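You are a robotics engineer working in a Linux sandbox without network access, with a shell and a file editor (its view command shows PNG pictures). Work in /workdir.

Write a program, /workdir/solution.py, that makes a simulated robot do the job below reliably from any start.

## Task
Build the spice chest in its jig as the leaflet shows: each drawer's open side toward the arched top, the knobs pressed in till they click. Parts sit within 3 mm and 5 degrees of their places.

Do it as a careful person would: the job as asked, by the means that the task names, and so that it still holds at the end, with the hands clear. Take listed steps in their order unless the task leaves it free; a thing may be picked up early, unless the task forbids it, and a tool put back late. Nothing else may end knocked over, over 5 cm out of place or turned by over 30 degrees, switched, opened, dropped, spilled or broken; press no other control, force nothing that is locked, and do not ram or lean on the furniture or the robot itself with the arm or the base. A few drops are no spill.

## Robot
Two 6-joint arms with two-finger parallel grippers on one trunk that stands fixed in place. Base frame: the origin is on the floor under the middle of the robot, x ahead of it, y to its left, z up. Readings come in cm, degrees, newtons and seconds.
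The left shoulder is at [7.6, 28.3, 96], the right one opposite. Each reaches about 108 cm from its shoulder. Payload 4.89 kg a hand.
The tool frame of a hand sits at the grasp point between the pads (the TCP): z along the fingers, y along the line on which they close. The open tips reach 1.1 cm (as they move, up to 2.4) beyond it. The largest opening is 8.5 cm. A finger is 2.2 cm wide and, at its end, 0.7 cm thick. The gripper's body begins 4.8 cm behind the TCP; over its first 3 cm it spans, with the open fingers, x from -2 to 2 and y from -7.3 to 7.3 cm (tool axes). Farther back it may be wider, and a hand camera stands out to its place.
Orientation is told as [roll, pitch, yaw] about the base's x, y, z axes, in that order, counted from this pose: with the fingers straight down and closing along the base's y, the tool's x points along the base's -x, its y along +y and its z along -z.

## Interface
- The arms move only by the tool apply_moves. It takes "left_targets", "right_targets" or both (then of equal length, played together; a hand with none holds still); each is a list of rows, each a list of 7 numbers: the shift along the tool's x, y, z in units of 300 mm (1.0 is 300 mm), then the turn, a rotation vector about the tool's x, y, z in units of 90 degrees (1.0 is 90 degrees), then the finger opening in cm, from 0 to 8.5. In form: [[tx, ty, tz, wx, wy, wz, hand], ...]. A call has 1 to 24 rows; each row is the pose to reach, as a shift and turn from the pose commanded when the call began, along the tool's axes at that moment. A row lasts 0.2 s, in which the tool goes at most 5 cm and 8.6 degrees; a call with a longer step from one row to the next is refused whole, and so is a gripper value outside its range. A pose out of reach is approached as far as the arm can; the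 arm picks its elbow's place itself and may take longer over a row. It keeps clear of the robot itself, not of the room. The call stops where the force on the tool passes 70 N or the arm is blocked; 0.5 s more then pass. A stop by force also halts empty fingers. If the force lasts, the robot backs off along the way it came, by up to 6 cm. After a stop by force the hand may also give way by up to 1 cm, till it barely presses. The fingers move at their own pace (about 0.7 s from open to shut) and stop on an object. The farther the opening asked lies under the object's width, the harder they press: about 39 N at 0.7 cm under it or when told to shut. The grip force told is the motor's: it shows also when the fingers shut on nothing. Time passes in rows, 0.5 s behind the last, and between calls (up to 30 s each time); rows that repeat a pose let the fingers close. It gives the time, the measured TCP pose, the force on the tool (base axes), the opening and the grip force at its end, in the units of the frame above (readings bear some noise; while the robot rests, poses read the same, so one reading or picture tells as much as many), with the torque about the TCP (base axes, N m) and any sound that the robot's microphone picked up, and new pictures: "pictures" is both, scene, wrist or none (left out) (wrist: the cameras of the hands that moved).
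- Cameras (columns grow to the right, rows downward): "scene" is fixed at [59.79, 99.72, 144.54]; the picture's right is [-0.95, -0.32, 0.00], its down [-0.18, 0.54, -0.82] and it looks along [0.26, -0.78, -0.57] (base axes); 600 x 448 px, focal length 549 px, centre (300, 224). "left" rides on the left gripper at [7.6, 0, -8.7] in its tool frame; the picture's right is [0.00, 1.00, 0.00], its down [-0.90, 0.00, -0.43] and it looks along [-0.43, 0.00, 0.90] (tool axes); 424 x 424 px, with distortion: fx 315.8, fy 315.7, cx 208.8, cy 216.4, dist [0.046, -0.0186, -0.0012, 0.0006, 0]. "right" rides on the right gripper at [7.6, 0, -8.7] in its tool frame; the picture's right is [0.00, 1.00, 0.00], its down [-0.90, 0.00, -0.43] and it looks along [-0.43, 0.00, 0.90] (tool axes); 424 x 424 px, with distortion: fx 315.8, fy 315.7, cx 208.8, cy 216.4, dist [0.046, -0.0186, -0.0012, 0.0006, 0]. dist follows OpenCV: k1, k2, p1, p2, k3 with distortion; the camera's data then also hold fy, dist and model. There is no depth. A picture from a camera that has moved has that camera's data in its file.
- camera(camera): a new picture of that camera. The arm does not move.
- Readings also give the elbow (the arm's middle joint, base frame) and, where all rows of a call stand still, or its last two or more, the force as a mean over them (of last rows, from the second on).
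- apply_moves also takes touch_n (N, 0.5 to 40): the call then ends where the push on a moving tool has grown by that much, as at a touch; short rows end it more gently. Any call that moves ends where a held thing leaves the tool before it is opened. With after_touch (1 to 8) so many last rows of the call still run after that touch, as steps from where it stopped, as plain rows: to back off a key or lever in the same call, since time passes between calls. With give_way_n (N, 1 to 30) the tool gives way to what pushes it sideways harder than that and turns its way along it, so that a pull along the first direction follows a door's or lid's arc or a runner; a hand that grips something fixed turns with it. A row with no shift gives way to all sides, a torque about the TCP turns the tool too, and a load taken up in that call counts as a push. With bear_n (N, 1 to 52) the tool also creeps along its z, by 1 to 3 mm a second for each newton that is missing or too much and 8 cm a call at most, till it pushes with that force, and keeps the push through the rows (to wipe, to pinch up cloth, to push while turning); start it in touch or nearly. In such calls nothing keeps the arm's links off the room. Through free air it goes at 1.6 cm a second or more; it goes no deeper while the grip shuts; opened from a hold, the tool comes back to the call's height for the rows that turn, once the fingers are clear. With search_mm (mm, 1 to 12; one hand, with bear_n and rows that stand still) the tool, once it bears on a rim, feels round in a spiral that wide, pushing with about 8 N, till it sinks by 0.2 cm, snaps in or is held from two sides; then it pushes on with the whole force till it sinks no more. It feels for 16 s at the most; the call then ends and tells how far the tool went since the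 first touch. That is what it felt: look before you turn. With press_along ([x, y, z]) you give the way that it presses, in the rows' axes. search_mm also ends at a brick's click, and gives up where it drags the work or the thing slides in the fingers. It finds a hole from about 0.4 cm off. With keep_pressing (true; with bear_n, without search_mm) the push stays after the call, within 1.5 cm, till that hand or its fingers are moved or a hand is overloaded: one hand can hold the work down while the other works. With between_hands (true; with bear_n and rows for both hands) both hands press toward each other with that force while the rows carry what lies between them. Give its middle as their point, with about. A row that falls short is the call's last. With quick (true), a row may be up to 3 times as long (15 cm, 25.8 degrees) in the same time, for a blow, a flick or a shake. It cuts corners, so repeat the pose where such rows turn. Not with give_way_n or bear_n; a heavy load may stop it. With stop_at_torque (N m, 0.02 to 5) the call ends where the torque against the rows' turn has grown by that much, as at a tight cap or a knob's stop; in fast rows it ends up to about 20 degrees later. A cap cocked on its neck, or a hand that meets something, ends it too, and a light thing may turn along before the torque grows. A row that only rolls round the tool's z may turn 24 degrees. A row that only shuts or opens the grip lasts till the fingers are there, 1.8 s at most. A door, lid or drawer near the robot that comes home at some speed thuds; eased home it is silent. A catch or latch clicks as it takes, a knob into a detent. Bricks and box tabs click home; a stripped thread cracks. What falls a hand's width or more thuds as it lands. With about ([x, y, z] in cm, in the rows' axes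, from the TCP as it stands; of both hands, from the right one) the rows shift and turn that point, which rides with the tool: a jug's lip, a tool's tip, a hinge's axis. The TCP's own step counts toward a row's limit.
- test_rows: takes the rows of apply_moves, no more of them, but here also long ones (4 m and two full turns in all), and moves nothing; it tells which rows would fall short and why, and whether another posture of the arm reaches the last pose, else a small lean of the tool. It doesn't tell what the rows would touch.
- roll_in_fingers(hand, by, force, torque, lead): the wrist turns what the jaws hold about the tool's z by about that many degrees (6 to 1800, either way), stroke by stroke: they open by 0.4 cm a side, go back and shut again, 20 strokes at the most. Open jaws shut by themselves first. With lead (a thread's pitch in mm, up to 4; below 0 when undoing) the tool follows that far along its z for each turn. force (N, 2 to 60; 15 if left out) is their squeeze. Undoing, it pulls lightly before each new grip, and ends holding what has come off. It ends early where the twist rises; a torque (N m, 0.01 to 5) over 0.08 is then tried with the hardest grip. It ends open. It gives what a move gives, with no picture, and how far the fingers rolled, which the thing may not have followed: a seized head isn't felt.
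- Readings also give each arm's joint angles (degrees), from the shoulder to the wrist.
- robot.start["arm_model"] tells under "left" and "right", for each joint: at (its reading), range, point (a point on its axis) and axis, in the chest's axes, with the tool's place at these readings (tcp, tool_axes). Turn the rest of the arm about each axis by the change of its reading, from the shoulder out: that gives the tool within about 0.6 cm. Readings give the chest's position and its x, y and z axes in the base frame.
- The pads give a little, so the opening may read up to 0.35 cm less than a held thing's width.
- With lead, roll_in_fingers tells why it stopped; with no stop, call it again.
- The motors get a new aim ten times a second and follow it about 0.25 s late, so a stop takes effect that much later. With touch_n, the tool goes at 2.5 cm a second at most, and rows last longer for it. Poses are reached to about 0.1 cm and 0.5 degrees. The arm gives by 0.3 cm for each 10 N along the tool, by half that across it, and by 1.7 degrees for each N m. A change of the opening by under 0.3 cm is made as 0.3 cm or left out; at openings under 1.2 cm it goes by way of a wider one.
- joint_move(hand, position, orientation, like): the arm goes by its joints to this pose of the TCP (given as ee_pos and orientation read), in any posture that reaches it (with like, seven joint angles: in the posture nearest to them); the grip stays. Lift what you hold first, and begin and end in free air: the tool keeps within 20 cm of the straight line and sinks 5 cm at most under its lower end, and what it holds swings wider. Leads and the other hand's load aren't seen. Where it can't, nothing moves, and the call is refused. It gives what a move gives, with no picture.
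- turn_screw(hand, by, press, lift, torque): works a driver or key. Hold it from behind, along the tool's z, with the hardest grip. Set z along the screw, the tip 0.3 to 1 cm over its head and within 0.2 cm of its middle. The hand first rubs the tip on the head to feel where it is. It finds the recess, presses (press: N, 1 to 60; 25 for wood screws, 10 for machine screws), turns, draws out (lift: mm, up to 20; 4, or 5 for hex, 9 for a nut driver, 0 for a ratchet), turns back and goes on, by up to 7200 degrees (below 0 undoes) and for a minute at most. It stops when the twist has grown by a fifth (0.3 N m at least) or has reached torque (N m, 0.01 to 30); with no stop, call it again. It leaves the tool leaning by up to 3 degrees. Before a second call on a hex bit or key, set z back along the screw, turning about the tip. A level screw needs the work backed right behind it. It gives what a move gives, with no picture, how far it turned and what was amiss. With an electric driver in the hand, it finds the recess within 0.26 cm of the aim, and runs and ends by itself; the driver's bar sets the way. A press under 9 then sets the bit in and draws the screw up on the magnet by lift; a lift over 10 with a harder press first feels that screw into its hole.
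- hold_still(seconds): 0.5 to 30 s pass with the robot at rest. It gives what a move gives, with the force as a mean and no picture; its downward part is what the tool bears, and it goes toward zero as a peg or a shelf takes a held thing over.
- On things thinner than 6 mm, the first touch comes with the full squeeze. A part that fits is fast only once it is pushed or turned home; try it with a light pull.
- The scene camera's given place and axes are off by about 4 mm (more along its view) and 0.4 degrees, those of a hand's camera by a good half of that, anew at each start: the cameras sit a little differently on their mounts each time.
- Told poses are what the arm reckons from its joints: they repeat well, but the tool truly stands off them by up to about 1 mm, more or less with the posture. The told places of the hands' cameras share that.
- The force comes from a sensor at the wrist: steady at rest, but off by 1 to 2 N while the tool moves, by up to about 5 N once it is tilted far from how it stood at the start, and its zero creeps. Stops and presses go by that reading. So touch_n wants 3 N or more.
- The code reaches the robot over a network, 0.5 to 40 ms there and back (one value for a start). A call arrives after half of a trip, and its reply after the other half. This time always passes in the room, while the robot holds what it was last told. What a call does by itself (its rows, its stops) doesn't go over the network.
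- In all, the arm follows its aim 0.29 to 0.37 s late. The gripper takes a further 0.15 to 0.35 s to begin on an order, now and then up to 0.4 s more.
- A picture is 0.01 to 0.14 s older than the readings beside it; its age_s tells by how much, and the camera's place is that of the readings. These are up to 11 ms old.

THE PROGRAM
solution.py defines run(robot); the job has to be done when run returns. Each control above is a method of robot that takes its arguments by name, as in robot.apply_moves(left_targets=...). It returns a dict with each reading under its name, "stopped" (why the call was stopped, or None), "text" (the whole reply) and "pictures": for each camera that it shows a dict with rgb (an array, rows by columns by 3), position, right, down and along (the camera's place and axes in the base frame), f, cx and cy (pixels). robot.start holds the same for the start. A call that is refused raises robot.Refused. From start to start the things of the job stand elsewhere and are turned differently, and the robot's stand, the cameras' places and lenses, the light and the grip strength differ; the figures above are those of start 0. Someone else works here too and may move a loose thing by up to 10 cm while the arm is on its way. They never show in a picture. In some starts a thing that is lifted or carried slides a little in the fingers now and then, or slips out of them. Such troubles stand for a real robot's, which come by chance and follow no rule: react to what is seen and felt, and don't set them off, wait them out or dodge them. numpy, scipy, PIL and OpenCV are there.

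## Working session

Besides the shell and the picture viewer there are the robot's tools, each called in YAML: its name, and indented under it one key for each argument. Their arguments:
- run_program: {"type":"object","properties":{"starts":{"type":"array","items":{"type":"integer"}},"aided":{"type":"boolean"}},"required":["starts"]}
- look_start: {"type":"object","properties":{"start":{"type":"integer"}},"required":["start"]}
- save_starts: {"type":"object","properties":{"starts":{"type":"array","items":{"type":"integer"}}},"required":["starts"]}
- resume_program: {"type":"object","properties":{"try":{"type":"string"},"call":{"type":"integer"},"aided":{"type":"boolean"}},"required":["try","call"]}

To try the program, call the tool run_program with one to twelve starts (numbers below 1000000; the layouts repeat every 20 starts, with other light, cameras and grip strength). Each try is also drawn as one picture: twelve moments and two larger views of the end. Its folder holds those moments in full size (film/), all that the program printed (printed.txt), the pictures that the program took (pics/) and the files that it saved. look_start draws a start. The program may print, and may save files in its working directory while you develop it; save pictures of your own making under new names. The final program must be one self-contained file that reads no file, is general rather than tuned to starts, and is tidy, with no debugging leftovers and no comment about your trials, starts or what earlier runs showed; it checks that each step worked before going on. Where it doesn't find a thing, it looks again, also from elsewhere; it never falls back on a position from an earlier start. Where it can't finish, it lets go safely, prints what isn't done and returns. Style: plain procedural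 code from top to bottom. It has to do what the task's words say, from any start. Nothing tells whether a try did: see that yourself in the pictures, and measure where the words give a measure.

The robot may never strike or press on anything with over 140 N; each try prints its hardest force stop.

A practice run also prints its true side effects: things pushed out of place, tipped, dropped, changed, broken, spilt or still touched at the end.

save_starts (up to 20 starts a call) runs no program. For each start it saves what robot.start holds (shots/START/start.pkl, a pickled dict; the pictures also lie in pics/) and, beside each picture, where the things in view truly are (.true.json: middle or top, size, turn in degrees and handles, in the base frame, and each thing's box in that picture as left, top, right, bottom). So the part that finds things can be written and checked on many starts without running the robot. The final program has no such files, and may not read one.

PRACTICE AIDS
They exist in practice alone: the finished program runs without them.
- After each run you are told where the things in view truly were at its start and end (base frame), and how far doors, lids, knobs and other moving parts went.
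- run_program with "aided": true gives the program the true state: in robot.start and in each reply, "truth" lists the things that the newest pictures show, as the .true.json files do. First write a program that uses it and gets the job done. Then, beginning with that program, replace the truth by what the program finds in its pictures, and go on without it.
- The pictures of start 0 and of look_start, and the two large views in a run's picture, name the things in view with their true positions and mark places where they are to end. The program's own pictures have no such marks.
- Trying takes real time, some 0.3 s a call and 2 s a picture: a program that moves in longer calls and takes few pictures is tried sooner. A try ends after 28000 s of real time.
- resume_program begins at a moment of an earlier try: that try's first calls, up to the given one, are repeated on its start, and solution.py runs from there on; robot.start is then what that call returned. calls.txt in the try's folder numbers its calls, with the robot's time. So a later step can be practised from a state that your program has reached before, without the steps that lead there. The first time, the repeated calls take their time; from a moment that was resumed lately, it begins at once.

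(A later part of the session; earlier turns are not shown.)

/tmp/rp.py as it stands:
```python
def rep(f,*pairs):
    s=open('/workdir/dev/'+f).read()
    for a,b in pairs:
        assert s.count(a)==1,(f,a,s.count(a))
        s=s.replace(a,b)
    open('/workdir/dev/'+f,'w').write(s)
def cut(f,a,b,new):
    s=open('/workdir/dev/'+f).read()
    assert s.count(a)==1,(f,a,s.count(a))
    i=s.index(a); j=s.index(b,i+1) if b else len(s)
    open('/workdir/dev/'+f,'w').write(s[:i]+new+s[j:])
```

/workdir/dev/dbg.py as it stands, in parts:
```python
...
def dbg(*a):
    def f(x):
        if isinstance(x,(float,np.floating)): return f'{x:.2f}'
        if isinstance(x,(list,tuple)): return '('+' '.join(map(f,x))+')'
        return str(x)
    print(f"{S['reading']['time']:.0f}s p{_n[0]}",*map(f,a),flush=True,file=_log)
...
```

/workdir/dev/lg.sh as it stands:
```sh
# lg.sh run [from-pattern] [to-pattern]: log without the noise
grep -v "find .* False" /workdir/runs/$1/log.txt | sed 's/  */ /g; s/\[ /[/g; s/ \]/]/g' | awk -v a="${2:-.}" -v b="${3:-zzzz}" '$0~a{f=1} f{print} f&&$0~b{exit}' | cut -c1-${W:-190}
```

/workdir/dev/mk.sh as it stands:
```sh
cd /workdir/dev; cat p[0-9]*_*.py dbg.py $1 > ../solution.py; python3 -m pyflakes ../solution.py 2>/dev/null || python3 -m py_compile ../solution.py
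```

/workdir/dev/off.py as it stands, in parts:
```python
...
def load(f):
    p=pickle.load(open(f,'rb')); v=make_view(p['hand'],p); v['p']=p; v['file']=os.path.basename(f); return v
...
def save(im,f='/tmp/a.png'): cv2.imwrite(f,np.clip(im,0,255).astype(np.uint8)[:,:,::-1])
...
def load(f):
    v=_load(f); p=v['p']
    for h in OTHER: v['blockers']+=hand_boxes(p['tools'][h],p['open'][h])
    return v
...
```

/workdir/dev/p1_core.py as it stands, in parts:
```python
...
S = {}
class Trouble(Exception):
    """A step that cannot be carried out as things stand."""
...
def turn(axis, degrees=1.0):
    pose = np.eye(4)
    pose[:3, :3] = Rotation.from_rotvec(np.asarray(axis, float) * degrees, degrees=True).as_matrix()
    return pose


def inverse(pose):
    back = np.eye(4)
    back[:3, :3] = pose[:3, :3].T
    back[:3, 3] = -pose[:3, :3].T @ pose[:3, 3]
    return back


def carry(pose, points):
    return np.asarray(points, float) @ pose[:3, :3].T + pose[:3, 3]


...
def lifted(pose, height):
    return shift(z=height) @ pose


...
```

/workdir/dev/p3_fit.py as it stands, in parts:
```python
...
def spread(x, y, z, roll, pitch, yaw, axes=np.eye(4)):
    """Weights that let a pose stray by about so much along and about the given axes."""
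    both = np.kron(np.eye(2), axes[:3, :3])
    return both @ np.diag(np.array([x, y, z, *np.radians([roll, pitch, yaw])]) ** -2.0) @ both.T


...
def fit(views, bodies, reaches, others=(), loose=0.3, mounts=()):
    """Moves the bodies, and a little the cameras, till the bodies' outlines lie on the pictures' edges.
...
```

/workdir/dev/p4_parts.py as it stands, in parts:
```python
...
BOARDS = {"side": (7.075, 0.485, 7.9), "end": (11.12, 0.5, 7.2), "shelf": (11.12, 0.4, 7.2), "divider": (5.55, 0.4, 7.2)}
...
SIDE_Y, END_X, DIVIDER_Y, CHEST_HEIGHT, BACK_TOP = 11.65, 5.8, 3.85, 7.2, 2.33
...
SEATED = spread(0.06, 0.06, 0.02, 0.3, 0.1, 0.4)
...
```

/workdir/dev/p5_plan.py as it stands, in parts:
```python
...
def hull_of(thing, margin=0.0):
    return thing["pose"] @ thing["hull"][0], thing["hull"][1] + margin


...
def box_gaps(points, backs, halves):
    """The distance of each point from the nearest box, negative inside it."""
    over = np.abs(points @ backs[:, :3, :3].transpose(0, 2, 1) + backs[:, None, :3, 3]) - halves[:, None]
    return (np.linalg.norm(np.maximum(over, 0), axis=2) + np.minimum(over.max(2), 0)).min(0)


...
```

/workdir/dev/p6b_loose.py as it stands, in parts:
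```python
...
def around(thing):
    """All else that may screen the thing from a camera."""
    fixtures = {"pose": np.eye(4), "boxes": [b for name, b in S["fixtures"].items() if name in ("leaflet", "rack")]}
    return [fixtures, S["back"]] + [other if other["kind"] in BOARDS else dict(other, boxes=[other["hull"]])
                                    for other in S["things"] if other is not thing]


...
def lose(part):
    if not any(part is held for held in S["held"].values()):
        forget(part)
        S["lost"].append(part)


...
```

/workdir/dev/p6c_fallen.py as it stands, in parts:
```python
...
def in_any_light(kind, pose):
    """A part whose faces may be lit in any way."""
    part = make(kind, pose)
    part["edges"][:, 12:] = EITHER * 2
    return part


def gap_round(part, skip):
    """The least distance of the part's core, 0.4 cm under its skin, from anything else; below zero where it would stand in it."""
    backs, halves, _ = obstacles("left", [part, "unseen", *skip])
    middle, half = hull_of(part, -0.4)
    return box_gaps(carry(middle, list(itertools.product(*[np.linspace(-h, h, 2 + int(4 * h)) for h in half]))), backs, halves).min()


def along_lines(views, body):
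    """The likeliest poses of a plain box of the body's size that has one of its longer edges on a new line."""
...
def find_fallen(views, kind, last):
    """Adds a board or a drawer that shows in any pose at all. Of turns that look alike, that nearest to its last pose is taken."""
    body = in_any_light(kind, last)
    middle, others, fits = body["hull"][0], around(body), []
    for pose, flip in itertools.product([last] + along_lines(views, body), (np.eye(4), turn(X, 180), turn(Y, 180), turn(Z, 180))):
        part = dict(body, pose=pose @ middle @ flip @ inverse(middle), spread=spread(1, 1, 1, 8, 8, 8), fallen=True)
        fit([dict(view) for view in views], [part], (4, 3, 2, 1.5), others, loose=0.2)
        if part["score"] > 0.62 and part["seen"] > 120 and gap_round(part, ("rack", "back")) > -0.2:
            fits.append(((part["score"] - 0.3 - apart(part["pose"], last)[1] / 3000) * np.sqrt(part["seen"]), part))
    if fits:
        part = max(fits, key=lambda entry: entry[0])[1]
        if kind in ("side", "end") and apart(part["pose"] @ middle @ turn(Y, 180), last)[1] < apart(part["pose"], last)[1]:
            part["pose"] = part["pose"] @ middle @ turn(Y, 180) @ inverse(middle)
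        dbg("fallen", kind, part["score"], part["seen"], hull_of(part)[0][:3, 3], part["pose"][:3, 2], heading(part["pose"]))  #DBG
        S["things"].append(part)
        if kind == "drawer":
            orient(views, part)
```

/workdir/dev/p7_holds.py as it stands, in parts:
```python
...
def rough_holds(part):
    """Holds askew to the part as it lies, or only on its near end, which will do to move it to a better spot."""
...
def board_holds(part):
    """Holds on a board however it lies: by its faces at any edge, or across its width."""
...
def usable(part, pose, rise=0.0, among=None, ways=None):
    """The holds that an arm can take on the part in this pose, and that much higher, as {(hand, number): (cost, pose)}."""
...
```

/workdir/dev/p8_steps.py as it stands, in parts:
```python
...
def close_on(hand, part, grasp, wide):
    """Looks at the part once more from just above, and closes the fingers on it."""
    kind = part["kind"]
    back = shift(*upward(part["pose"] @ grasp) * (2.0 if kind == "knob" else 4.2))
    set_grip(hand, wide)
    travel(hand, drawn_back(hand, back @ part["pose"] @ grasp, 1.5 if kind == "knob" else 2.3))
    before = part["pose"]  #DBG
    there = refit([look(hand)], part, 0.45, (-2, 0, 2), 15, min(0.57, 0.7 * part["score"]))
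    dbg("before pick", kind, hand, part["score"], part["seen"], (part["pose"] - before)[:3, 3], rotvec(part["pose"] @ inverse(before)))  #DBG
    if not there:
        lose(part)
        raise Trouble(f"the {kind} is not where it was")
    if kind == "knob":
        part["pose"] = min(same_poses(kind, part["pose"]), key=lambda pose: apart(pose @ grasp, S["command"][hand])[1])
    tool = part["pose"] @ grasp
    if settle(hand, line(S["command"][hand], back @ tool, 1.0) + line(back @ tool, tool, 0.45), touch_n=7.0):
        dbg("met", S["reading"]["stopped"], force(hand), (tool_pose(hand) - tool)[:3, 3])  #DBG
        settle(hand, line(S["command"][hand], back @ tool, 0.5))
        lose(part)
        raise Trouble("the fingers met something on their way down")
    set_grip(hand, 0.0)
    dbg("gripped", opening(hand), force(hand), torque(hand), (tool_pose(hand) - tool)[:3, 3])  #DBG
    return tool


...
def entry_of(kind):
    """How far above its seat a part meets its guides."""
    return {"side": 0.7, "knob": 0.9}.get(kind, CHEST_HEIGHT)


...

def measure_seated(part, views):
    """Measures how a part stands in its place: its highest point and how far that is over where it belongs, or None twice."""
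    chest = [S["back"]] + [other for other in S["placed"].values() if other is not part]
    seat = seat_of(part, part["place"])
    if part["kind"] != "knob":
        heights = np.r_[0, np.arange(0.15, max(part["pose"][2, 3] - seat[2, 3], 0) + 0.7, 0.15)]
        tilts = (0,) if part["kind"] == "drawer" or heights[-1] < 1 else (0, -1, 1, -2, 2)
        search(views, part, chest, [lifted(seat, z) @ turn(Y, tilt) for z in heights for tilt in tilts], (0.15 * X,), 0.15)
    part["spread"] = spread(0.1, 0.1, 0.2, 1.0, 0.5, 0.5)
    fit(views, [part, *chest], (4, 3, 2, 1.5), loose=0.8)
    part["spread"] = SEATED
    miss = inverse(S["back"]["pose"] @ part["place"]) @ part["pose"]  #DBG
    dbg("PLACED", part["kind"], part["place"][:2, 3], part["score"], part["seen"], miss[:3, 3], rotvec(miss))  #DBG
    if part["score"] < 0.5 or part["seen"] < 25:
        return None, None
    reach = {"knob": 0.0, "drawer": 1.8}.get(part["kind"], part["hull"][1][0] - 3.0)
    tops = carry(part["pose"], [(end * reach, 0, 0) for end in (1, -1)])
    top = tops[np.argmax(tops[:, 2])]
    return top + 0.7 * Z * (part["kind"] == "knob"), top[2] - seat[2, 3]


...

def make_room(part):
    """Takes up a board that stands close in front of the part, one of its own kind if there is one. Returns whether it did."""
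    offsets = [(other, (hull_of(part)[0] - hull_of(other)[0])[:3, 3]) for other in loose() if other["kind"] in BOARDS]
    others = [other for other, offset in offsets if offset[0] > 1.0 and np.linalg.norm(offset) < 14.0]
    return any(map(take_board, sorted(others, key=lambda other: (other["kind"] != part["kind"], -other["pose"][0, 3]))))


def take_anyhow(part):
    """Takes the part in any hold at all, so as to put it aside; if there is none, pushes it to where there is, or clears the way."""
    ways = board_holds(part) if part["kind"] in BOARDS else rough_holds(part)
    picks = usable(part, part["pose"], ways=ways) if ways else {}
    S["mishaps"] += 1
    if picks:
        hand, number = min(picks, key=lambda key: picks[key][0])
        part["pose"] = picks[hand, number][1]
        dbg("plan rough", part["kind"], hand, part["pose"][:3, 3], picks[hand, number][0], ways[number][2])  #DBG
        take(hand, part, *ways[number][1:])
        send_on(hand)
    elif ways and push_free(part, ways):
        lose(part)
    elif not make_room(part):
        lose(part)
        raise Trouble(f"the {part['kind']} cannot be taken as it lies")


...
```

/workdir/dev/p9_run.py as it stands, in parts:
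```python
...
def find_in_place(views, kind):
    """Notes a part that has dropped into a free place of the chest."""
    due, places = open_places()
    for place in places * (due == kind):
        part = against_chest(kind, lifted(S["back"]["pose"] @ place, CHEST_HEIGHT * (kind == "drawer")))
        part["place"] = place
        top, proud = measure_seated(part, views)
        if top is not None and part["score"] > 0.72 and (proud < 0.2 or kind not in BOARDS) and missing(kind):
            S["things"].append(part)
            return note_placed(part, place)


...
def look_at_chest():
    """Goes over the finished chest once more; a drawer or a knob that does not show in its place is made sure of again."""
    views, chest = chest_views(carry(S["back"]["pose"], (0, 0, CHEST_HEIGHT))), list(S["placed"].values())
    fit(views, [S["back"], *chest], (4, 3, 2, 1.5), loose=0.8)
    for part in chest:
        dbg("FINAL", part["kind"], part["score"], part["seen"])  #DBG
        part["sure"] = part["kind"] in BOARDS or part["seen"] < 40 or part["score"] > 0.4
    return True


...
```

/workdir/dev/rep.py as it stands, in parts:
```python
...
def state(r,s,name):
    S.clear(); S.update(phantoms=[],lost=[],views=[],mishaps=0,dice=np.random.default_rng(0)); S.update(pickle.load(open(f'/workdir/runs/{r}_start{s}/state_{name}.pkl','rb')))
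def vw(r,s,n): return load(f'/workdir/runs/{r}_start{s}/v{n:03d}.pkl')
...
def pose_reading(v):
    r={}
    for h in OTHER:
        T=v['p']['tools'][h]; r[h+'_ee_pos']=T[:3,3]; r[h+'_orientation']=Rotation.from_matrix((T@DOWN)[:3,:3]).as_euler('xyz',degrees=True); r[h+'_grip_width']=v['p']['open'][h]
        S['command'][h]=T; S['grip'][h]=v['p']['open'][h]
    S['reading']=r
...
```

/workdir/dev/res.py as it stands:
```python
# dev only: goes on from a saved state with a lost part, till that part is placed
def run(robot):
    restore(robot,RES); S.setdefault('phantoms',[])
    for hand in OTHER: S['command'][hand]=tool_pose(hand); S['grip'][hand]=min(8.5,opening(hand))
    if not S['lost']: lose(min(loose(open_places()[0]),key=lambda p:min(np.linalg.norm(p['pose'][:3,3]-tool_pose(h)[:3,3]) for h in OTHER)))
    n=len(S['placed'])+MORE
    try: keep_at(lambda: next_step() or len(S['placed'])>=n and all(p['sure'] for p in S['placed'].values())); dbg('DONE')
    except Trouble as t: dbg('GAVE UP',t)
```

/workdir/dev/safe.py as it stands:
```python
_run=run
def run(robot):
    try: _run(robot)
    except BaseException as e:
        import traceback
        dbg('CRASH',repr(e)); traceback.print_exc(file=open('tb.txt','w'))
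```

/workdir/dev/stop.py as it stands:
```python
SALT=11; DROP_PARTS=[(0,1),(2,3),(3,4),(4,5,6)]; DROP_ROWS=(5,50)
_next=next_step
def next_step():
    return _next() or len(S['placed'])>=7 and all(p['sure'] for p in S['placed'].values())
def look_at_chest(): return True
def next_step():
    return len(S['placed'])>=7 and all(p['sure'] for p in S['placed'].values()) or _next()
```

```bash
cd /workdir/dev; W=150 sh lg.sh 042_start40 "DROPPED divider" "GAVE" | grep -v PLACED | head -30; ls ../runs/042_start40/state_lost*; cat sim.py; ls *.py
```

```text
570s p78 DROPPED divider None [87.78 19.85 93.49]
570s p78 TROUBLE a part slipped out of the fingers None
572s p78 LOST divider 0.00 [87.78 19.85 93.49] [84.93 19.85 94.99]
576s p78 CHECKPOINT lost6
628s p83 gone knob [74.22 -18.35 77.21] 0.00 80.00
653s p84 find knob True 0.69 75.00 1 [95.43 -68.01 75.05] 122.46 0.20
653s p84 TROUBLE the divider board is not to be seen None
653s p84 CHECKPOINT lost7
733s p90 TROUBLE the divider board is not to be seen None
733s p90 CHECKPOINT lost8
808s p96 TROUBLE the divider board is not to be seen None
808s p96 CHECKPOINT lost9
859s p101 gone knob [105.2 -8.03 74.79] 0.33 94.00
859s p101 find knob True 0.71 73.00 1 [104.44 -44.6 74.98] 102.79 -0.06
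881s p102 TROUBLE the divider board is not to be seen None
881s p102 CHECKPOINT lost10
936s p107 gone knob [104.43 -44.63 74.98] 0.44 78.00
967s p108 TROUBLE the divider board is not to be seen None
967s p108 CHECKPOINT lost11
1045s p113 gone knob [95.45 -68.43 75.05] 0.11 72.00
1045s p113 fallen divider 0.68 479.00 [80.52 16.94 76.15] [-1. 0. 0.06] 89.96
1045s p113 seek divider True 5
1045s p113 pushes ()
1045s p113 TROUBLE the divider cannot be taken as it lies None
1045s p113 CHECKPOINT lost12
1068s p116 find knob True 0.96 67.00 1 [105.06 -7.64 75.04] 34.00 0.33
1136s p119 find knob True 0.57 77.00 2 [81.6 -44.49 75.] -52.15 0.01
1136s p119 TROUBLE the divider board is not to be seen None
1136s p119 CHECKPOINT lost13
1159s p122 gone drawer [81.61 -9.21 74.2] 0.52 105.00
../runs/042_start40/state_lost1.pkl
../runs/042_start40/state_lost10.pkl
../runs/042_start40/state_lost11.pkl
../runs/042_start40/state_lost12.pkl
../runs/042_start40/state_lost13.pkl
../runs/042_start40/state_lost14.pkl
../runs/042_start40/state_lost15.pkl
../runs/042_start40/state_lost16.pkl
../runs/042_start40/state_lost2.pkl
../runs/042_start40/state_lost3.pkl
../runs/042_start40/state_lost4.pkl
../runs/042_start40/state_lost5.pkl
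../runs/042_start40/state_lost6.pkl
../runs/042_start40/state_lost7.pkl
../runs/042_start40/state_lost8.pkl
../runs/042_start40/state_lost9.pkl
# offline world from the truth files
exec(open('/workdir/dev/off.py').read())
for f in sorted(glob.glob('/workdir/dev/p[5-9]*_*.py')): exec(open(f).read())
import json,time,types
def dbg(*a): pass
def truth(s):
    T={}
    for f in glob.glob(f'/workdir/shots/{s}/pics/*.true.json'):
        for t in json.load(open(f))['things']: T[(t['name'],tuple(t['centre']))]=t
    return list(T.values())
def world(s,jy,leaf=(20,0)):
    st=pickle.load(open(f'/workdir/shots/{s}/start.pkl','rb'))
    begin(types.SimpleNamespace(start=st))
    S['command']['right']=rest_pose('right')
    back=back_board(shift(85,jy,BENCH+BACK_TOP)); S['back']=back
    K={'divider':'divider','side board':'side','end board':'end','notched shelf board':'shelf'}
    for t in truth(s):
        c=t['centre']
        if t['name'] in K: S['things'].append(board(K[t['name']],shift(c[0],c[1],t['foot_top_z'][1])@turn(Z,t['yaw'])))
        if t['name']=='spice drawer': S['things'].append(drawer(shift(c[0],c[1],81.2)@turn(Z,t['yaw'])))
    S['fixtures'].update(bench=box((59.5,-130,0),(200,130,BENCH)),jig=box((-10.6,-16,-BACK_TOP),(12.5,16,-1.5),back['pose']),back=box((-9.4,-14.4,-BACK_TOP),(12.2,14.4,0),back['pose']),
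       leaflet=box((-1.6,-21.5,-9),(30.2,21.5,.3),shift(85+leaf[0],jy+leaf[1],75.3)@turn(Y,-60)))
def jig_y(s):
    v=startview(s,'scene'); S.setdefault('mount',{}); 
    m=is_wood(v)
    sc,j=best_match(level_map([v],[m],76.3),back_pattern,19.0,(0,))
    return j[1,3]
base0.py
cmp.py
collect.py
data.py
dbg.py
drop.py
ex1.py
ex10.py
ex11.py
ex2.py
ex3.py
ex4.py
ex5.py
ex6.py
ex7.py
ex8.py
ex9.py
m1.py
m2.py
mont.py
none.py
off.py
ov2.py
over.py
p1_core.py
p2_vision.py
p3_fit.py
p4_parts.py
p5_plan.py
p6_survey.py
p6b_loose.py
p6c_fallen.py
p7_holds.py
p8_steps.py
p9_run.py
pstat.py
rep.py
res.py
safe.py
show.py
sim.py
stop.py
surv.py
```

```bash
cd /workdir/dev; cat > /tmp/t40.py <<'E'
exec(open('/workdir/dev/rep.py').read())
state('042',40,'lost6')
vs=[vw('042',40,n) for n in (79,80,81,82)]
pose_reading(vs[-1])
part=S['lost'][0]; kind=part['kind']
print(S['placed'].keys(), part['pose'][:3,3])
t=time.time()
body = in_any_light(kind, part['pose'])
middle, others = body["hull"][0], around(body)
views=vs[:3]
for pose, flip in itertools.product([part['pose']] + along_lines(views, body), (np.eye(4), turn(X, 180), turn(Y, 180), turn(Z, 180))):
    p = dict(body, pose=pose @ middle @ flip @ inverse(middle), spread=spread(1, 1, 1, 8, 8, 8), fallen=True)
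    fit([dict(view) for view in views], [p], (4, 3, 2, 1.5), others, loose=0.2)
    if p['score']>0.55: print(round(p['score'],2),p['seen'],hull_of(p)[0][:3,3].round(1),p['pose'][:3,2].round(2),round(gap_round(p,('rack','back')),2))
print(time.time()-t)
im=np.hstack([v['rgb'][::-1,::-1] for v in vs]).astype(np.uint8)
from PIL import Image
Image.fromarray(im).save('/tmp/a.png')
E
python3 /tmp/t40.py
```

```text
dict_keys([('side', np.float64(0.0), np.float64(11.65)), ('side', np.float64(0.0), np.float64(-11.65)), ('end', np.float64(5.8), np.float64(0.0)), ('end', np.float64(-5.8), np.float64(0.0)), ('shelf', np.float64(0.0), np.float64(0.0))]) [84.93  19.852 94.99 ]
0.68 423.0 [85.  19.8 84.7] [ 0.48 -0.   -0.88] -0.38
0.85 535.0 [85.  19.8 84.7] [-0.48  0.    0.88] -0.32
0.85 535.0 [85.  19.8 84.7] [-0.48  0.    0.88] -0.32
0.68 423.0 [85.  19.8 84.7] [ 0.48 -0.   -0.88] -0.38
0.68 423.0 [85.  19.8 84.7] [ 0.48 -0.   -0.88] -0.38
0.85 535.0 [85.  19.8 84.7] [-0.48  0.    0.88] -0.32
0.85 535.0 [85.  19.8 84.7] [-0.48  0.    0.88] -0.32
0.68 423.0 [85.  19.8 84.7] [ 0.48 -0.   -0.88] -0.38
0.68 423.0 [85.  19.8 84.7] [ 0.48 -0.   -0.88] -0.38
0.85 535.0 [85.  19.8 84.7] [-0.48  0.    0.88] -0.32
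0.85 535.0 [85.  19.8 84.7] [-0.48  0.    0.88] -0.32
0.68 423.0 [85.  19.8 84.7] [ 0.48 -0.   -0.88] -0.38
0.67 424.0 [85.  19.8 84.7] [ 0.48 -0.   -0.88] -0.38
0.86 535.0 [85.  19.8 84.7] [-0.48  0.    0.88] -0.32
0.86 535.0 [85.  19.8 84.7] [-0.48  0.    0.88] -0.32
0.67 424.0 [85.  19.8 84.7] [ 0.48 -0.   -0.88] -0.38
0.74 531.0 [85.  19.8 84.7] [-0.48  0.    0.88] -0.37
0.74 531.0 [85.  19.8 84.7] [-0.48  0.    0.88] -0.37
0.85 534.0 [85.  19.8 84.7] [-0.48  0.01  0.88] -0.32
0.85 534.0 [85.  19.8 84.7] [-0.48  0.01  0.88] -0.32
0.6 540.0 [85.  19.9 84.7] [-0.48 -0.03  0.88] -0.36
0.6 540.0 [85.  19.9 84.7] [-0.48 -0.03  0.88] -0.36
11.533696413040161
```

View /tmp/a.png

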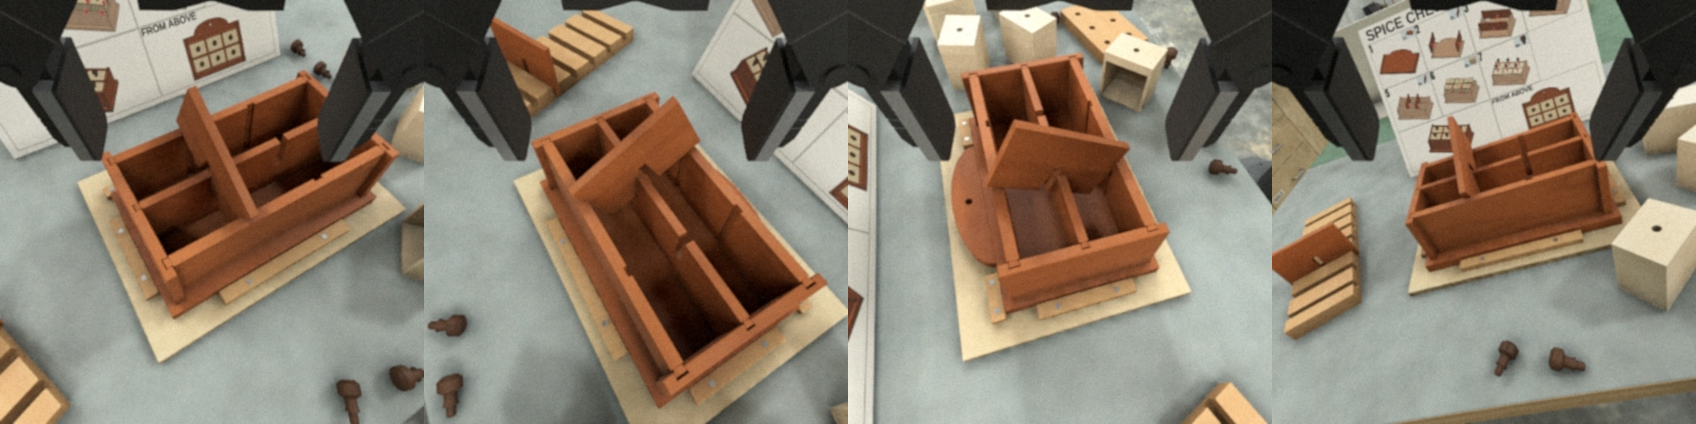

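```bash
cd /workdir/dev; cat > /tmp/st.py <<'E'
exec(open('/workdir/dev/rep.py').read())
import collections,re
R=collections.defaultdict(list)
for d in sorted(glob.glob('/workdir/runs/03[6-9]_start*')+glob.glob('/workdir/runs/04*_start*')):
    for f in glob.glob(d+'/state_[0-9]*.pkl'):
        st=pickle.load(open(f,'rb')); n=len(st['placed'])
        for p in st['placed'].values():
            if p['kind'] in BOARDS:
                m=inverse(st['back']['pose']@p['place'])@p['pose']
                pr=carry(m,[(e*p['hull'][1][0],0,0) for e in(1,-1)])[:,2].max()
                R[p['kind'],n>7].append((p['score'],p['seen'],pr,d[-13:],n))
for k,v in sorted(R.items()):
    a=np.array([x[:3] for x in v]); print(k,len(v),'proud pct',np.percentile(a[:,2],[1,50,99,100]).round(2))
    for lo in (40,100,200):
        b=a[a[:,1]>lo]
        if len(b): print('   seen>',lo,len(b),np.percentile(b[:,0],[0,1,5,50]).round(2))
    print('   ',[(round(x[0],2),x[1],x[3],x[4]) for x in sorted(v) if x[1]>100][:4],[(round(x[2],2),x[3],x[4]) for x in sorted(v,key=lambda x:-x[2])[:4]])
E
python3 /tmp/st.py | sed 's/np.float64//g'
```

```text
('divider', False) 111 proud pct [-0.03  0.    0.07  0.09]
   seen> 40 111 [0.77 0.77 0.81 0.97]
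   seen> 100 93 [0.77 0.77 0.81 0.97]
    [((0.77), (128.0), '/040_start255', 7), ((0.77), (128.0), '/037_start222', 7), ((0.78), (154.0), '/037_start221', 7), ((0.78), (101.0), '/036_start218', 7)] [((0.09), '/037_start221', 6), ((0.07), '/037_start221', 7), ((0.07), '/036_start218', 7), ((0.07), '/036_start215', 6)]
('divider', True) 726 proud pct [-0.03  0.02  0.12  0.14]
   seen> 40 477 [0.38 0.52 0.68 0.92]
   seen> 100 237 [0.56 0.59 0.7  0.9 ]
   seen> 200 2 [0.82 0.82 0.82 0.82]
    [((0.56), (196.0), '/037_start222', 14), ((0.56), (101.0), '/039_start239', 19), ((0.58), (158.0), '/039_start236', 17), ((0.6), (136.0), '/037_start229', 12)] [((0.14), '/037_start222', 16), ((0.14), '/039_start237', 15), ((0.13), '/039_start237', 16), ((0.13), '/039_start236', 16)]
('end', False) 344 proud pct [-0.07 -0.02  0.04  0.05]
   seen> 40 344 [0.62 0.68 0.76 0.89]
   seen> 100 344 [0.62 0.68 0.76 0.89]
   seen> 200 325 [0.62 0.67 0.75 0.88]
    [((0.62), (359.0), '/037_start222', 4), ((0.64), (393.0), '/039_start239', 4), ((0.66), (433.0), '/037_start221', 4), ((0.67), (392.0), '/039_start236', 4)] [((0.05), '/039_start243', 7), ((0.04), '/036_start215', 7), ((0.04), '/039_start236', 5), ((0.04), '/039_start243', 3)]
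('end', True) 726 proud pct [-0.07 -0.02  0.05  0.11]
   seen> 40 724 [0.5  0.62 0.73 0.92]
   seen> 100 685 [0.5  0.62 0.73 0.92]
   seen> 200 329 [0.56 0.62 0.7  0.87]
    [((0.5), (145.0), '/037_start229', 14), ((0.56), (314.0), '/036_start218', 11), ((0.57), (265.0), '/037_start222', 14), ((0.58), (266.0), '/037_start222', 18)] [((0.11), '/037_start221', 9), ((0.11), '/037_start221', 10), ((0.11), '/037_start221', 11), ((0.09), '/037_start221', 12)]
('shelf', False) 113 proud pct [-0.04 -0.    0.03  0.03]
   seen> 40 113 [0.66 0.67 0.69 0.84]
   seen> 100 113 [0.66 0.67 0.69 0.84]
   seen> 200 93 [0.7  0.72 0.75 0.87]
    [((0.66), (167.0), '/037_start226', 7), ((0.67), (145.0), '/039_start239', 7), ((0.67), (158.0), '/036_start219', 7), ((0.69), (143.0), '/040_start246', 7)] [((0.03), '/039_start236', 7), ((0.03), '/036_start215', 7), ((0.03), '/037_start228', 7), ((0.03), '/037_start221', 7)]
('shelf', True) 363 proud pct [-0.04  0.01  0.13  0.18]
   seen> 40 302 [0.26 0.38 0.56 0.86]
   seen> 100 180 [0.45 0.57 0.68 0.85]
   seen> 200 79 [0.69 0.71 0.72 0.84]
    [((0.45), (109.0), '/039_start236', 18), ((0.56), (150.0), '/039_start231', 12), ((0.57), (104.0), '/039_start234', 16), ((0.63), (131.0), '/037_start226', 13)] [((0.18), '/037_start226', 19), ((0.16), '/036_start215', 18), ((0.14), '/037_start226', 18), ((0.13), '/039_start237', 17)]
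('side', False) 504 proud pct [-0.07 -0.03  0.03  0.09]
   seen> 40 504 [0.27 0.62 0.75 0.92]
   seen> 100 439 [0.27 0.66 0.78 0.93]
   seen> 200 245 [0.27 0.68 0.77 0.91]
    [((0.27), (266.0), 's/042_start62', 7), ((0.47), (226.0), 's/042_start62', 6), ((0.59), (153.0), 's/042_start62', 5), ((0.62), (114.0), '/037_start221', 6)] [((0.09), '/037_start228', 2), ((0.08), '/037_start228', 3), ((0.06), '/037_start228', 4), ((0.04), '/039_start236', 1)]
('side', True) 726 proud pct [-0.08 -0.04 -0.    0.02]
   seen> 40 550 [0.57 0.65 0.76 0.94]
   seen> 100 438 [0.57 0.73 0.79 0.94]
   seen> 200 143 [0.75 0.76 0.78 0.91]
    [((0.57), (193.0), '/039_start239', 19), ((0.57), (105.0), '/040_start255', 13), ((0.65), (103.0), '/036_start218', 15), ((0.66), (102.0), '/039_start239', 14)] [((0.02), '/039_start233', 12), ((0.01), '/039_start233', 13), ((0.01), '/039_start243', 13), ((0.0), '/039_start243', 13)]
```

```bash
cd /workdir/dev; mkdir -p old/c8; cp p*_*.py old/c8/; cat > /tmp/e.py <<'E'
exec(open('/tmp/rp.py').read())
rep('p9_run.py',
('''    """Notes a part that has dropped into a free place of the chest."""''','''    """Notes a part that has dropped into a free place of the chest, or has got stuck on its way down there."""'''),
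('''lifted(S["back"]["pose"] @ place, CHEST_HEIGHT * (kind == "drawer")))''','''lifted(S["back"]["pose"] @ place, CHEST_HEIGHT * (kind not in ("side", "knob"))))'''),
('''(proud < 0.2 or kind not in BOARDS)''','''(proud < entry_of(kind) - 0.5 or kind not in BOARDS)'''),
('''a drawer or a knob that does not show in its place is made sure of again''','''a part that does not show in its place is made sure of again'''),
('''        part["sure"] = part["kind"] in BOARDS or part["seen"] < 40 or part["score"] > 0.4
''','''        part["sure"] = shows_in_place(part)
'''))
rep('p8_steps.py',
('''def measure_seated(part, views):
    """Measures how a part stands in its place: its highest point and how far that is over where it belongs, or None twice."""
''','''def shows_in_place(part):
    """Whether the last fit leaves no doubt that the part still sits where it did."""
    return part["seen"] < (100 if part["kind"] in BOARDS else 40) or part["score"] > (0.5 if part["kind"] in ("side", "end") else 0.4)


def measure_seated(part, views):
    """Measures how a part stands in its place: its highest point and how far that is over where it belongs, or None twice.

    A board that went in earlier and does not show in its place has to be made sure of again.
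    """
'''),
('''        heights = np.r_[0, np.arange(0.15, max(part["pose"][2, 3] - seat[2, 3], 0) + 0.7, 0.15)]
        tilts = (0,) if part["kind"] == "drawer" or heights[-1] < 1 else (0, -1, 1, -2, 2)
''','''        heights = np.arange(0, max(part["pose"][2, 3] - seat[2, 3], 0) + (0.7 if part.get("score", 1.0) > 0.5 else 1.5), 0.15)
        tilts = (0,) if part["kind"] == "drawer" or heights[-1] < 1 else (0, -1, 1, -2, 2, -3, 3)
'''),
('''    part["spread"] = SEATED
    miss''','''    part["spread"] = SEATED
    for other in itertools.takewhile(lambda other: other is not part and other["kind"] in BOARDS, S["placed"].values()):
        other["sure"] &= bool(shows_in_place(other))
        if not other["sure"]: dbg("DOUBT", other["kind"], other["score"], other["seen"])  #DBG
    miss'''))
rep('p6c_fallen.py',
('''def gap_round(part, skip):
    """The least distance of the part's core, 0.4 cm under its skin, from anything else; below zero where it would stand in it."""''',
'''def gap_round(part, skip, percent=0):
    """The least distance of the part's core, 0.4 cm under its skin, from anything else; below zero where it would stand in it.

    So many percent of the core are let off.
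    """'''),
('''    return box_gaps(carry(middle, list(itertools.product(*[np.linspace(-h, h, 2 + int(4 * h)) for h in half]))), backs, halves).min()''',
'''    core = carry(middle, list(itertools.product(*[np.linspace(-h, h, 2 + int(4 * h)) for h in half])))
    return np.percentile(box_gaps(core, backs, halves), percent)'''),
('''gap_round(part, ("rack", "back")) > -0.2''','''gap_round(part, ("rack", "back"), 5 * (kind == "divider")) > -0.2'''))
rep('p8_steps.py',
('''    return any(map(take_board, sorted(others, key=lambda other: (other["kind"] != part["kind"], -other["pose"][0, 3]))))
''','''    others.sort(key=lambda other: (other["kind"] != part["kind"], -other["pose"][0, 3]))
    return any(map(take_board, others)) or any(map(take_roughly, others))
'''),
('''def take_anyhow(part):
    """Takes the part in any hold at all, so as to put it aside; if there is none, pushes it to where there is, or clears the way."""
    ways = board_holds(part) if part["kind"] in BOARDS else rough_holds(part)
    picks = usable(part, part["pose"], ways=ways) if ways else {}
    S["mishaps"] += 1
    if picks:
''','''def take_roughly(part):
    """Takes the part in any hold at all, so as to put it aside; if there is none, pushes it to where there is. Returns whether it did."""
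    ways = board_holds(part) if part["kind"] in BOARDS else rough_holds(part)
    picks = usable(part, part["pose"], ways=ways) if ways else {}
    if picks:
'''),
('''        lose(part)
    elif not make_room(part):
        lose(part)
        raise Trouble(f"the {part['kind']} cannot be taken as it lies")
''','''        lose(part)
    else:
        return False
    return True


def take_anyhow(part):
    """Deals with a part that no good hold suits: takes it roughly, or clears the way to it."""
    S["mishaps"] += 1
    if not take_roughly(part) and not make_room(part):
        lose(part)
        raise Trouble(f"the {part['kind']} cannot be taken as it lies")
'''))
s=open('p8_steps.py').read()
a=s.index('def make_room'); b=s.index('def take_roughly'); c=s.index('def take_anyhow')
s=s[:a]+s[b:c]+s[a:b]+s[c:]
open('p8_steps.py','w').write(s)
E
python3 /tmp/e.py; sed -n '/^def take_board/,/^def fetch_board/p' p8_steps.py; grep -n "^def \|36[0-9]\.\| 34[0-9]\." ../runs/042_start62/calls.txt | head -5; W=150 sh lg.sh 042_start93 "DROPPED" "GAVE" | grep "DROPPED\|CHECKPOINT\|fallen\|TROUBLE\|pushes\|plan" | head -40
```

```text
def take_board(part):
    """Takes a standing board by its top edge; if it is due, for the place that needs the least turn. Returns whether there is a hold."""
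    kind, places = open_places()
    place = min(places, key=lambda place: apart(S["back"]["pose"] @ place, part["pose"])[1])
    hold = board_grasp(part, seat_of(part, place))
    if hold:
        take("left", part, hold[0], 2 * BOARDS[part["kind"]][1], place if part["kind"] == kind else None, *hold[1:])
    return hold is not None


def take_roughly(part):
    """Takes the part in any hold at all, so as to put it aside; if there is none, pushes it to where there is. Returns whether it did."""
    ways = board_holds(part) if part["kind"] in BOARDS else rough_holds(part)
    picks = usable(part, part["pose"], ways=ways) if ways else {}
    if picks:
        hand, number = min(picks, key=lambda key: picks[key][0])
        part["pose"] = picks[hand, number][1]
        dbg("plan rough", part["kind"], hand, part["pose"][:3, 3], picks[hand, number][0], ways[number][2])  #DBG
        take(hand, part, *ways[number][1:])
        send_on(hand)
    elif ways and push_free(part, ways):
        lose(part)
    else:
        return False
    return True


def make_room(part):
    """Takes up a board that stands close in front of the part, one of its own kind if there is one. Returns whether it did."""
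    offsets = [(other, (hull_of(part)[0] - hull_of(other)[0])[:3, 3]) for other in loose() if other["kind"] in BOARDS]
    others = [other for other, offset in offsets if offset[0] > 1.0 and np.linalg.norm(offset) < 14.0]
    others.sort(key=lambda other: (other["kind"] != part["kind"], -other["pose"][0, 3]))
    return any(map(take_board, others)) or any(map(take_roughly, others))


def take_anyhow(part):
    """Deals with a part that no good hold suits: takes it roughly, or clears the way to it."""
    S["mishaps"] += 1
    if not take_roughly(part) and not make_room(part):
        lose(part)
        raise Trouble(f"the {part['kind']} cannot be taken as it lies")


def fetch_board(kind, places):
138:138 343.3 s apply_moves
139:139 345.6 s apply_moves
140:140 348.7 s apply_moves
141:141 348.7 s camera
145:145 362.2 s apply_moves
117s p20 DROPPED side None [85.08 17.57 83.7]
117s p20 TROUBLE a part slipped out of the fingers None
144s p26 CHECKPOINT 1
187s p33 CHECKPOINT 2
202s p34 DROPPED end None [98.34 38. 92.04]
202s p34 TROUBLE a part slipped out of the fingers None
211s p34 CHECKPOINT lost1
247s p38 fallen end 0.88 1047.00 [104.37 37.01 76.07] [0.88 -0.14 -0.45] 80.72
247s p38 pushes ()
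325s p47 CHECKPOINT 3
325s p47 pushes ()
353s p48 DROPPED shelf None [95.84 38.32 90.97]
353s p48 TROUBLE a part slipped out of the fingers None
359s p48 CHECKPOINT lost2
373s p51 fallen shelf 0.63 949.00 [99.76 37.63 77.43] [-0.96 0.16 -0.24] 80.61
373s p51 pushes ()
373s p51 TROUBLE the end cannot be taken as it lies None
373s p51 CHECKPOINT lost3
466s p57 TROUBLE the end board is not to be seen None
486s p57 CHECKPOINT lost4
516s p61 fallen end 0.79 540.00 [105.29 36.86 76.04] [-0.92 0.17 0.36] 80.11
516s p61 pushes ()
516s p61 TROUBLE the end cannot be taken as it lies None
516s p61 CHECKPOINT lost5
545s p64 fallen end 0.73 543.00 [105.18 36.96 75.6] [0.96 -0.17 -0.24] 80.01
545s p64 pushes ()
545s p64 TROUBLE the end cannot be taken as it lies None
545s p64 CHECKPOINT lost6
572s p67 fallen end 0.63 465.00 [105.45 37.21 75.92] [-0.91 0.19 0.37] 79.39
572s p67 pushes ()
572s p67 TROUBLE the end cannot be taken as it lies None
572s p67 CHECKPOINT lost7
650s p73 TROUBLE the end board is not to be seen None
650s p73 CHECKPOINT lost8
739s p79 TROUBLE the end board is not to be seen None
739s p79 CHECKPOINT lost9
766s p82 fallen end 0.71 445.00 [105.37 37.39 76.03] [-0.92 0.19 0.36] 79.26
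766s p82 pushes ()
766s p82 TROUBLE the end cannot be taken as it lies None
```

```bash
cd /workdir/dev; grep " 57[4-7]\.[0-9] s" ../runs/042_start40/calls.txt; grep " 35[7-9]\.[0-9] s" ../runs/042_start93/calls.txt; grep " 34[1-5]\.[0-9] s" ../runs/042_start62/calls.txt;  echo "RES='/workdir/runs/042_start62/state_lost3.pkl'; MORE=2" > stop.py; sh mk.sh "stop.py res.py safe.py"; python3 -c "import ast;ast.parse(open('/workdir/solution.py').read())"
```

```text
233 575.6 s apply_moves
234 577.9 s apply_moves
134 359.1 s apply_moves
138 343.3 s apply_moves
139 345.6 s apply_moves
```

resume_program:
  try: "042_start62"
  call: 138

```text
start 62: the program ran to its end; ended at 448 s after 46 calls; force stops 0; side effects: none; picture: runs/043_start62/film.png
truly, at the start (base frame, cm): divider middle [71.1, 31.5, 78.4], turned -63.0 degrees; side board middle [74.6, 33.3, 78.7], turned -63.0 degrees; divider middle [78.0, 35.1, 78.4], turned 117.0 degrees; side board middle [81.5, 36.8, 78.7], turned 117.0 degrees; end board middle [85.0, 38.6, 78.4], turned -63.0 degrees; notched shelf board middle [88.4, 40.4, 78.4], turned -63.0 degrees; end board middle [91.9, 42.2, 78.4], turned 117.0 degrees; spice drawer middle [79.8, -48.6, 77.6], turned 35.0 degrees; spice drawer middle [110.0, -33.1, 77.6], turned -138.0 degrees; spice drawer middle [84.1, -38.0, 77.6], turned -57.0 degrees; spice drawer middle [67.4, -6.2, 77.6], turned 46.0 degrees; spice drawer middle [84.4, -24.6, 77.6], turned -93.0 degrees; spice drawer middle [94.5, -51.1, 77.6], turned -95.0 degrees; turned knob middle [98.8, -29.0, 75.0], turned 29.0 degrees; turned knob middle [87.8, -48.6, 75.0], turned -177.0 degrees; turned knob middle [70.4, -18.2, 75.0], turned 109.0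 degrees
truly, at the end (base frame, cm): divider middle [71.1, 31.5, 78.4], turned -63.0 degrees; side board middle [85.0, -10.7, 79.5], turned 0.0 degrees; divider middle [78.0, 35.1, 78.4], turned 117.0 degrees; side board middle [85.0, 12.6, 79.5], turned -180.0 degrees; end board middle [79.2, 1.0, 79.9], turned -90.0 degrees; notched shelf board middle [85.0, 1.0, 79.9], turned -90.0 degrees; end board middle [90.8, 1.0, 79.9], turned 90.0 degrees; spice drawer middle [79.8, -48.6, 77.6], turned 35.0 degrees; spice drawer middle [110.0, -33.1, 77.6], turned -138.0 degrees; spice drawer middle [84.1, -38.0, 77.6], turned -57.0 degrees; spice drawer middle [67.4, -6.2, 77.6], turned 46.0 degrees; spice drawer middle [84.4, -24.6, 77.6], turned -93.0 degrees; spice drawer middle [94.5, -51.1, 77.6], turned -95.0 degrees; turned knob middle [98.8, -29.0, 75.0], turned 29.0 degrees; turned knob middle [87.8, -48.6, 75.0], turned -177.0 degrees; turned knob middle [70.4, -18.2, 75.0], turned 109.0 degrees
```

```bash
cd /workdir/dev; cut -c1-150 ../runs/043_start62/log.txt | head -16;  echo "RES='/workdir/runs/042_start40/state_lost6.pkl'; MORE=2" > stop.py; sh mk.sh "stop.py res.py safe.py"
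```

```text
362s p3 PLACED end [-5.8  0. ] 0.82 985.00 [-0.22  0.08  0.89] [-0.08 -3.03  0.07]
362s p3 seek end True 3
378s p5 PLACED end [-5.8  0. ] 0.80 598.00 [-0.09  0.13  0.83] [-0.25 -2.76  0.23]
388s p5 press right [ 0.    0.   45.15] False [ 0.01  0.   -1.35] [-3.8 -1.1 18.4] 
391s p5 sunk 0.80 1.25
404s p7 PLACED end [-5.8  0. ] 0.80 561.00 [-0.07  0.07 -0.02] [-0.06 -0.07  0.02]
404s p7 CHECKPOINT 4
404s p7 grasp shelf tilt 0 offset 0 depth 1.50 flip 0 lean 0
411s p8 before pick shelf left 0.99 204.00 [-0.03  0.03  0.01] [-0.02 -0.09  0.05]
416s p8 gripped 0.79 [-0.14 -0.37 -0.33] [ 0.06 -0.03  0.01] [-0.01 -0.02  0.04]
422s p8 lifted None 0.79 [-0.11 -0.25 -1.26]
422s p8 carry shelf True ([88 40 91] [88 40 93] [85  1 93]) 16 3.71 3
428s p10 held 0.74 391.00 [-0.05 -0.02 -0.01] [ 0.03  0.19 -0.15] 0.74 0.74 (0.30)
432s p12 held 0.81 414.00 [ 0.03  0.   -0.04] [-0.1   0.01 -0.17] 0.80 0.80 ()
432s p12 aim off [-0.03 -0.01 -0.12] [-0.2   0.02 -0.  ] seat [0.07 0.09 7.2 ]
436s p12 probe 0 None [ 0.27 -0.06  0.05] 0.00 [-0.02 -0.02 -0.02] [-0.2   0.02 -0.1 ]
```

resume_program:
  try: "042_start40"
  call: 233

```text
start 40: the program ran to its end; ended at 718 s after 61 calls; force stops 0; side effects: none; picture: runs/044_start40/film.png
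truly, at the start (base frame, cm): divider middle [76.2, 45.2, 78.4], turned -69.0 degrees; side board middle [79.8, 46.6, 78.7], turned -69.0 degrees; divider middle [83.5, 48.0, 78.4], turned 111.0 degrees; side board middle [87.1, 49.4, 78.7], turned 111.0 degrees; end board middle [90.7, 50.8, 78.4], turned -69.0 degrees; notched shelf board middle [94.4, 52.2, 78.4], turned -69.0 degrees; end board middle [98.0, 53.6, 78.4], turned 111.0 degrees; spice drawer middle [69.7, 2.1, 77.6], turned -48.0 degrees; spice drawer middle [81.7, -9.2, 77.6], turned 122.0 degrees; spice drawer middle [94.8, -32.5, 77.6], turned 13.0 degrees; spice drawer middle [91.3, -8.4, 77.6], turned -106.0 degrees; spice drawer middle [92.3, -18.0, 77.6], turned -168.0 degrees; spice drawer middle [81.7, -24.4, 77.6], turned 4.0 degrees; turned knob middle [98.1, -7.4, 75.0], turned 179.0 degrees; turned knob middle [63.6, 18.9, 75.0], turned 148.0 degrees; turned knob middle [104.2, -7.6, 75.0], turned 173.0 degrees
truly, at the end (base frame, cm): divider middle [85.0, 19.7, 79.9], turned 0.0 degrees; side board middle [85.0, 4.3, 79.5], turned 0.0 degrees; divider middle [85.0, 12.0, 79.9], turned 180.0 degrees; side board middle [85.0, 27.6, 79.5], turned -180.0 degrees; end board middle [79.2, 15.9, 79.9], turned -90.0 degrees; notched shelf board middle [85.0, 15.9, 79.9], turned -90.0 degrees; end board middle [90.8, 15.9, 79.9], turned 90.0 degrees; spice drawer middle [69.7, 2.1, 77.6], turned -48.0 degrees; spice drawer middle [81.7, -9.2, 77.6], turned 122.0 degrees; spice drawer middle [91.3, -8.4, 77.6], turned -106.0 degrees; spice drawer middle [92.3, -18.0, 77.6], turned -168.0 degrees; spice drawer middle [81.7, -24.4, 77.6], turned 4.0 degrees; turned knob middle [98.1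, -7.4, 75.0], turned 179.0 degrees; turned knob middle [63.6, 18.9, 75.0], turned 148.0 degrees; turned knob middle [104.2, -7.6, 75.0], turned 173.0 degrees; turned knob middle [75.9, -18.9, 74.8], turned -85.0 degrees
```

```bash
cd /workdir/dev; grep "DOUBT\|fallen\|TROUBLE\|grasp" ../runs/044_start40/log.txt | cut -c1-140;  echo "RES='/workdir/runs/042_start93/state_lost2.pkl'; MORE=3" > stop.py; sh mk.sh "stop.py res.py safe.py"
```

```text
599s p3 fallen divider 0.87 537.00 [85.05 19.82 84.66] [-0.48  0.01  0.88] 179.83
599s p3 grasp divider tilt 0 offset -2.85 depth 1.50 flip 180 lean 0
660s p12 grasp divider tilt 0 offset -2.85 depth 1.50 flip 0 lean 0
```

resume_program:
  try: "042_start93"
  call: 134

```text
start 93: the simulator could not run this start; take another
```

```bash
ls -la /workdir/runs | tail -5; ls /workdir/runs/045* | head; cut -c1-150 /workdir/runs/045*/log.txt | tail -20; ps aux --sort=-%cpu | head -5; free -m
```

```text
drwxr-xr-x   4 agent agent  4096 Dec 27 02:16 042_start93
drwxr-xr-x   4 agent agent  4096 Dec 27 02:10 042_start98
drwxr-xr-x   4 agent agent  4096 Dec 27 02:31 043_start62
drwxr-xr-x   4 agent agent  4096 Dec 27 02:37 044_start40
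drwxr-xr-x   4 agent agent  4096 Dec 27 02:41 045_start93
log.txt
pics
printed.txt
solution.py
v001.pkl
v002.pkl
v003.pkl
v004.pkl
v005.pkl
v006.pkl
394s p4 before pick shelf left 0.89 244.00 [ 0.03  0.   -0.05] [-0.3   0.06 -0.19]
400s p4 gripped 7.22 [-1.01 -0.55  1.2 ] [ 0.05 -0.04  0.05] [-0.02  0.05 -0.02]
406s p4 lifted None 7.22 [-1.06 -0.17 -0.84]
406s p4 hand over left 3.40 [-10.69   0.    -2.39] [ 0.87  0.   -0.5 ] (6.02 7.72)
412s p4 carry shelf True ([99 38 89] [74  1 98]) 14 5.02 1
422s p5 before pick shelf right 0.95 114.00 [ 0.04 -0.14  0.01] [-0.14  0.23 -0.16]
428s p5 gripped 0.81 [ 3.11 -3.88  0.05] [0.36 0.31 0.53] [ 0.02 -0.03  0.01]
436s p5 carry shelf True ([ 66  -4 104] [ 69  24 104] [69 24 83]) 21 13.06 7
445s p5 put down True [68.76 24.13 78.82] [ 0.07 -0.08  0.14] [ 3.74 -4.46  3.2 ]
461s p8 fallen shelf 0.92 1028.00 [79.16 26.77 77.64] [0. 0. 1.] 14.96
461s p8 seek shelf True 3
461s p8 pushes ((4.80 [-7.9  1.3]) (6.00 [-6.4  1. ]) (13.40 [-9.9  1.6]) (14.90 [-2.   0.3]) (15.70 [-3.5  0.6]) (16.00 [-4.9  0.8]))
503s p8 pushed left [108.86  36.23  76.9 ] [-1.97  0.32  0.  ] [-2.85  0.43  2.17] [-0.5 -0.8  0.2] None
12298s p8 TROUBLE the end board is not to be seen None
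23974s p8 TROUBLE the end board is not to be seen None
35724s p8 TROUBLE the end board is not to be seen None
47500s p8 TROUBLE the end board is not to be seen None
59151s p8 TROUBLE the end board is not to be seen None
70973s p8 TROUBLE the end board is not to be seen None
82633s p8 TROUBLE the end board is not to be seen None
USER       PID %CPU %MEM    VSZ   RSS TTY      STAT START   TIME COMMAND
root         1  0.5  0.3  67364 14576 ?        S<Ll Dec26   5:35 /process_api --firecracker-init --addr 0.0.0.0:2024 --max-ws-buffer-size 32768 --block-local-connections --log-vsock-port 5002 --control-vsock-port 5001 --listen-vsock-port 2024 --tcp-readiness-only --auth-required
root     14956  0.1  0.0      0     0 ?        I    10:35   0:00 [kdamond.0]
root     14699  0.0  0.0      0     0 ?        I    02:27   0:06 [kworker/0:1-virtio_vsock]
               total        used        free      shared  buff/cache   available
Mem:            3984         449        2714          13        1116        3535
Swap:              0           0           0
```

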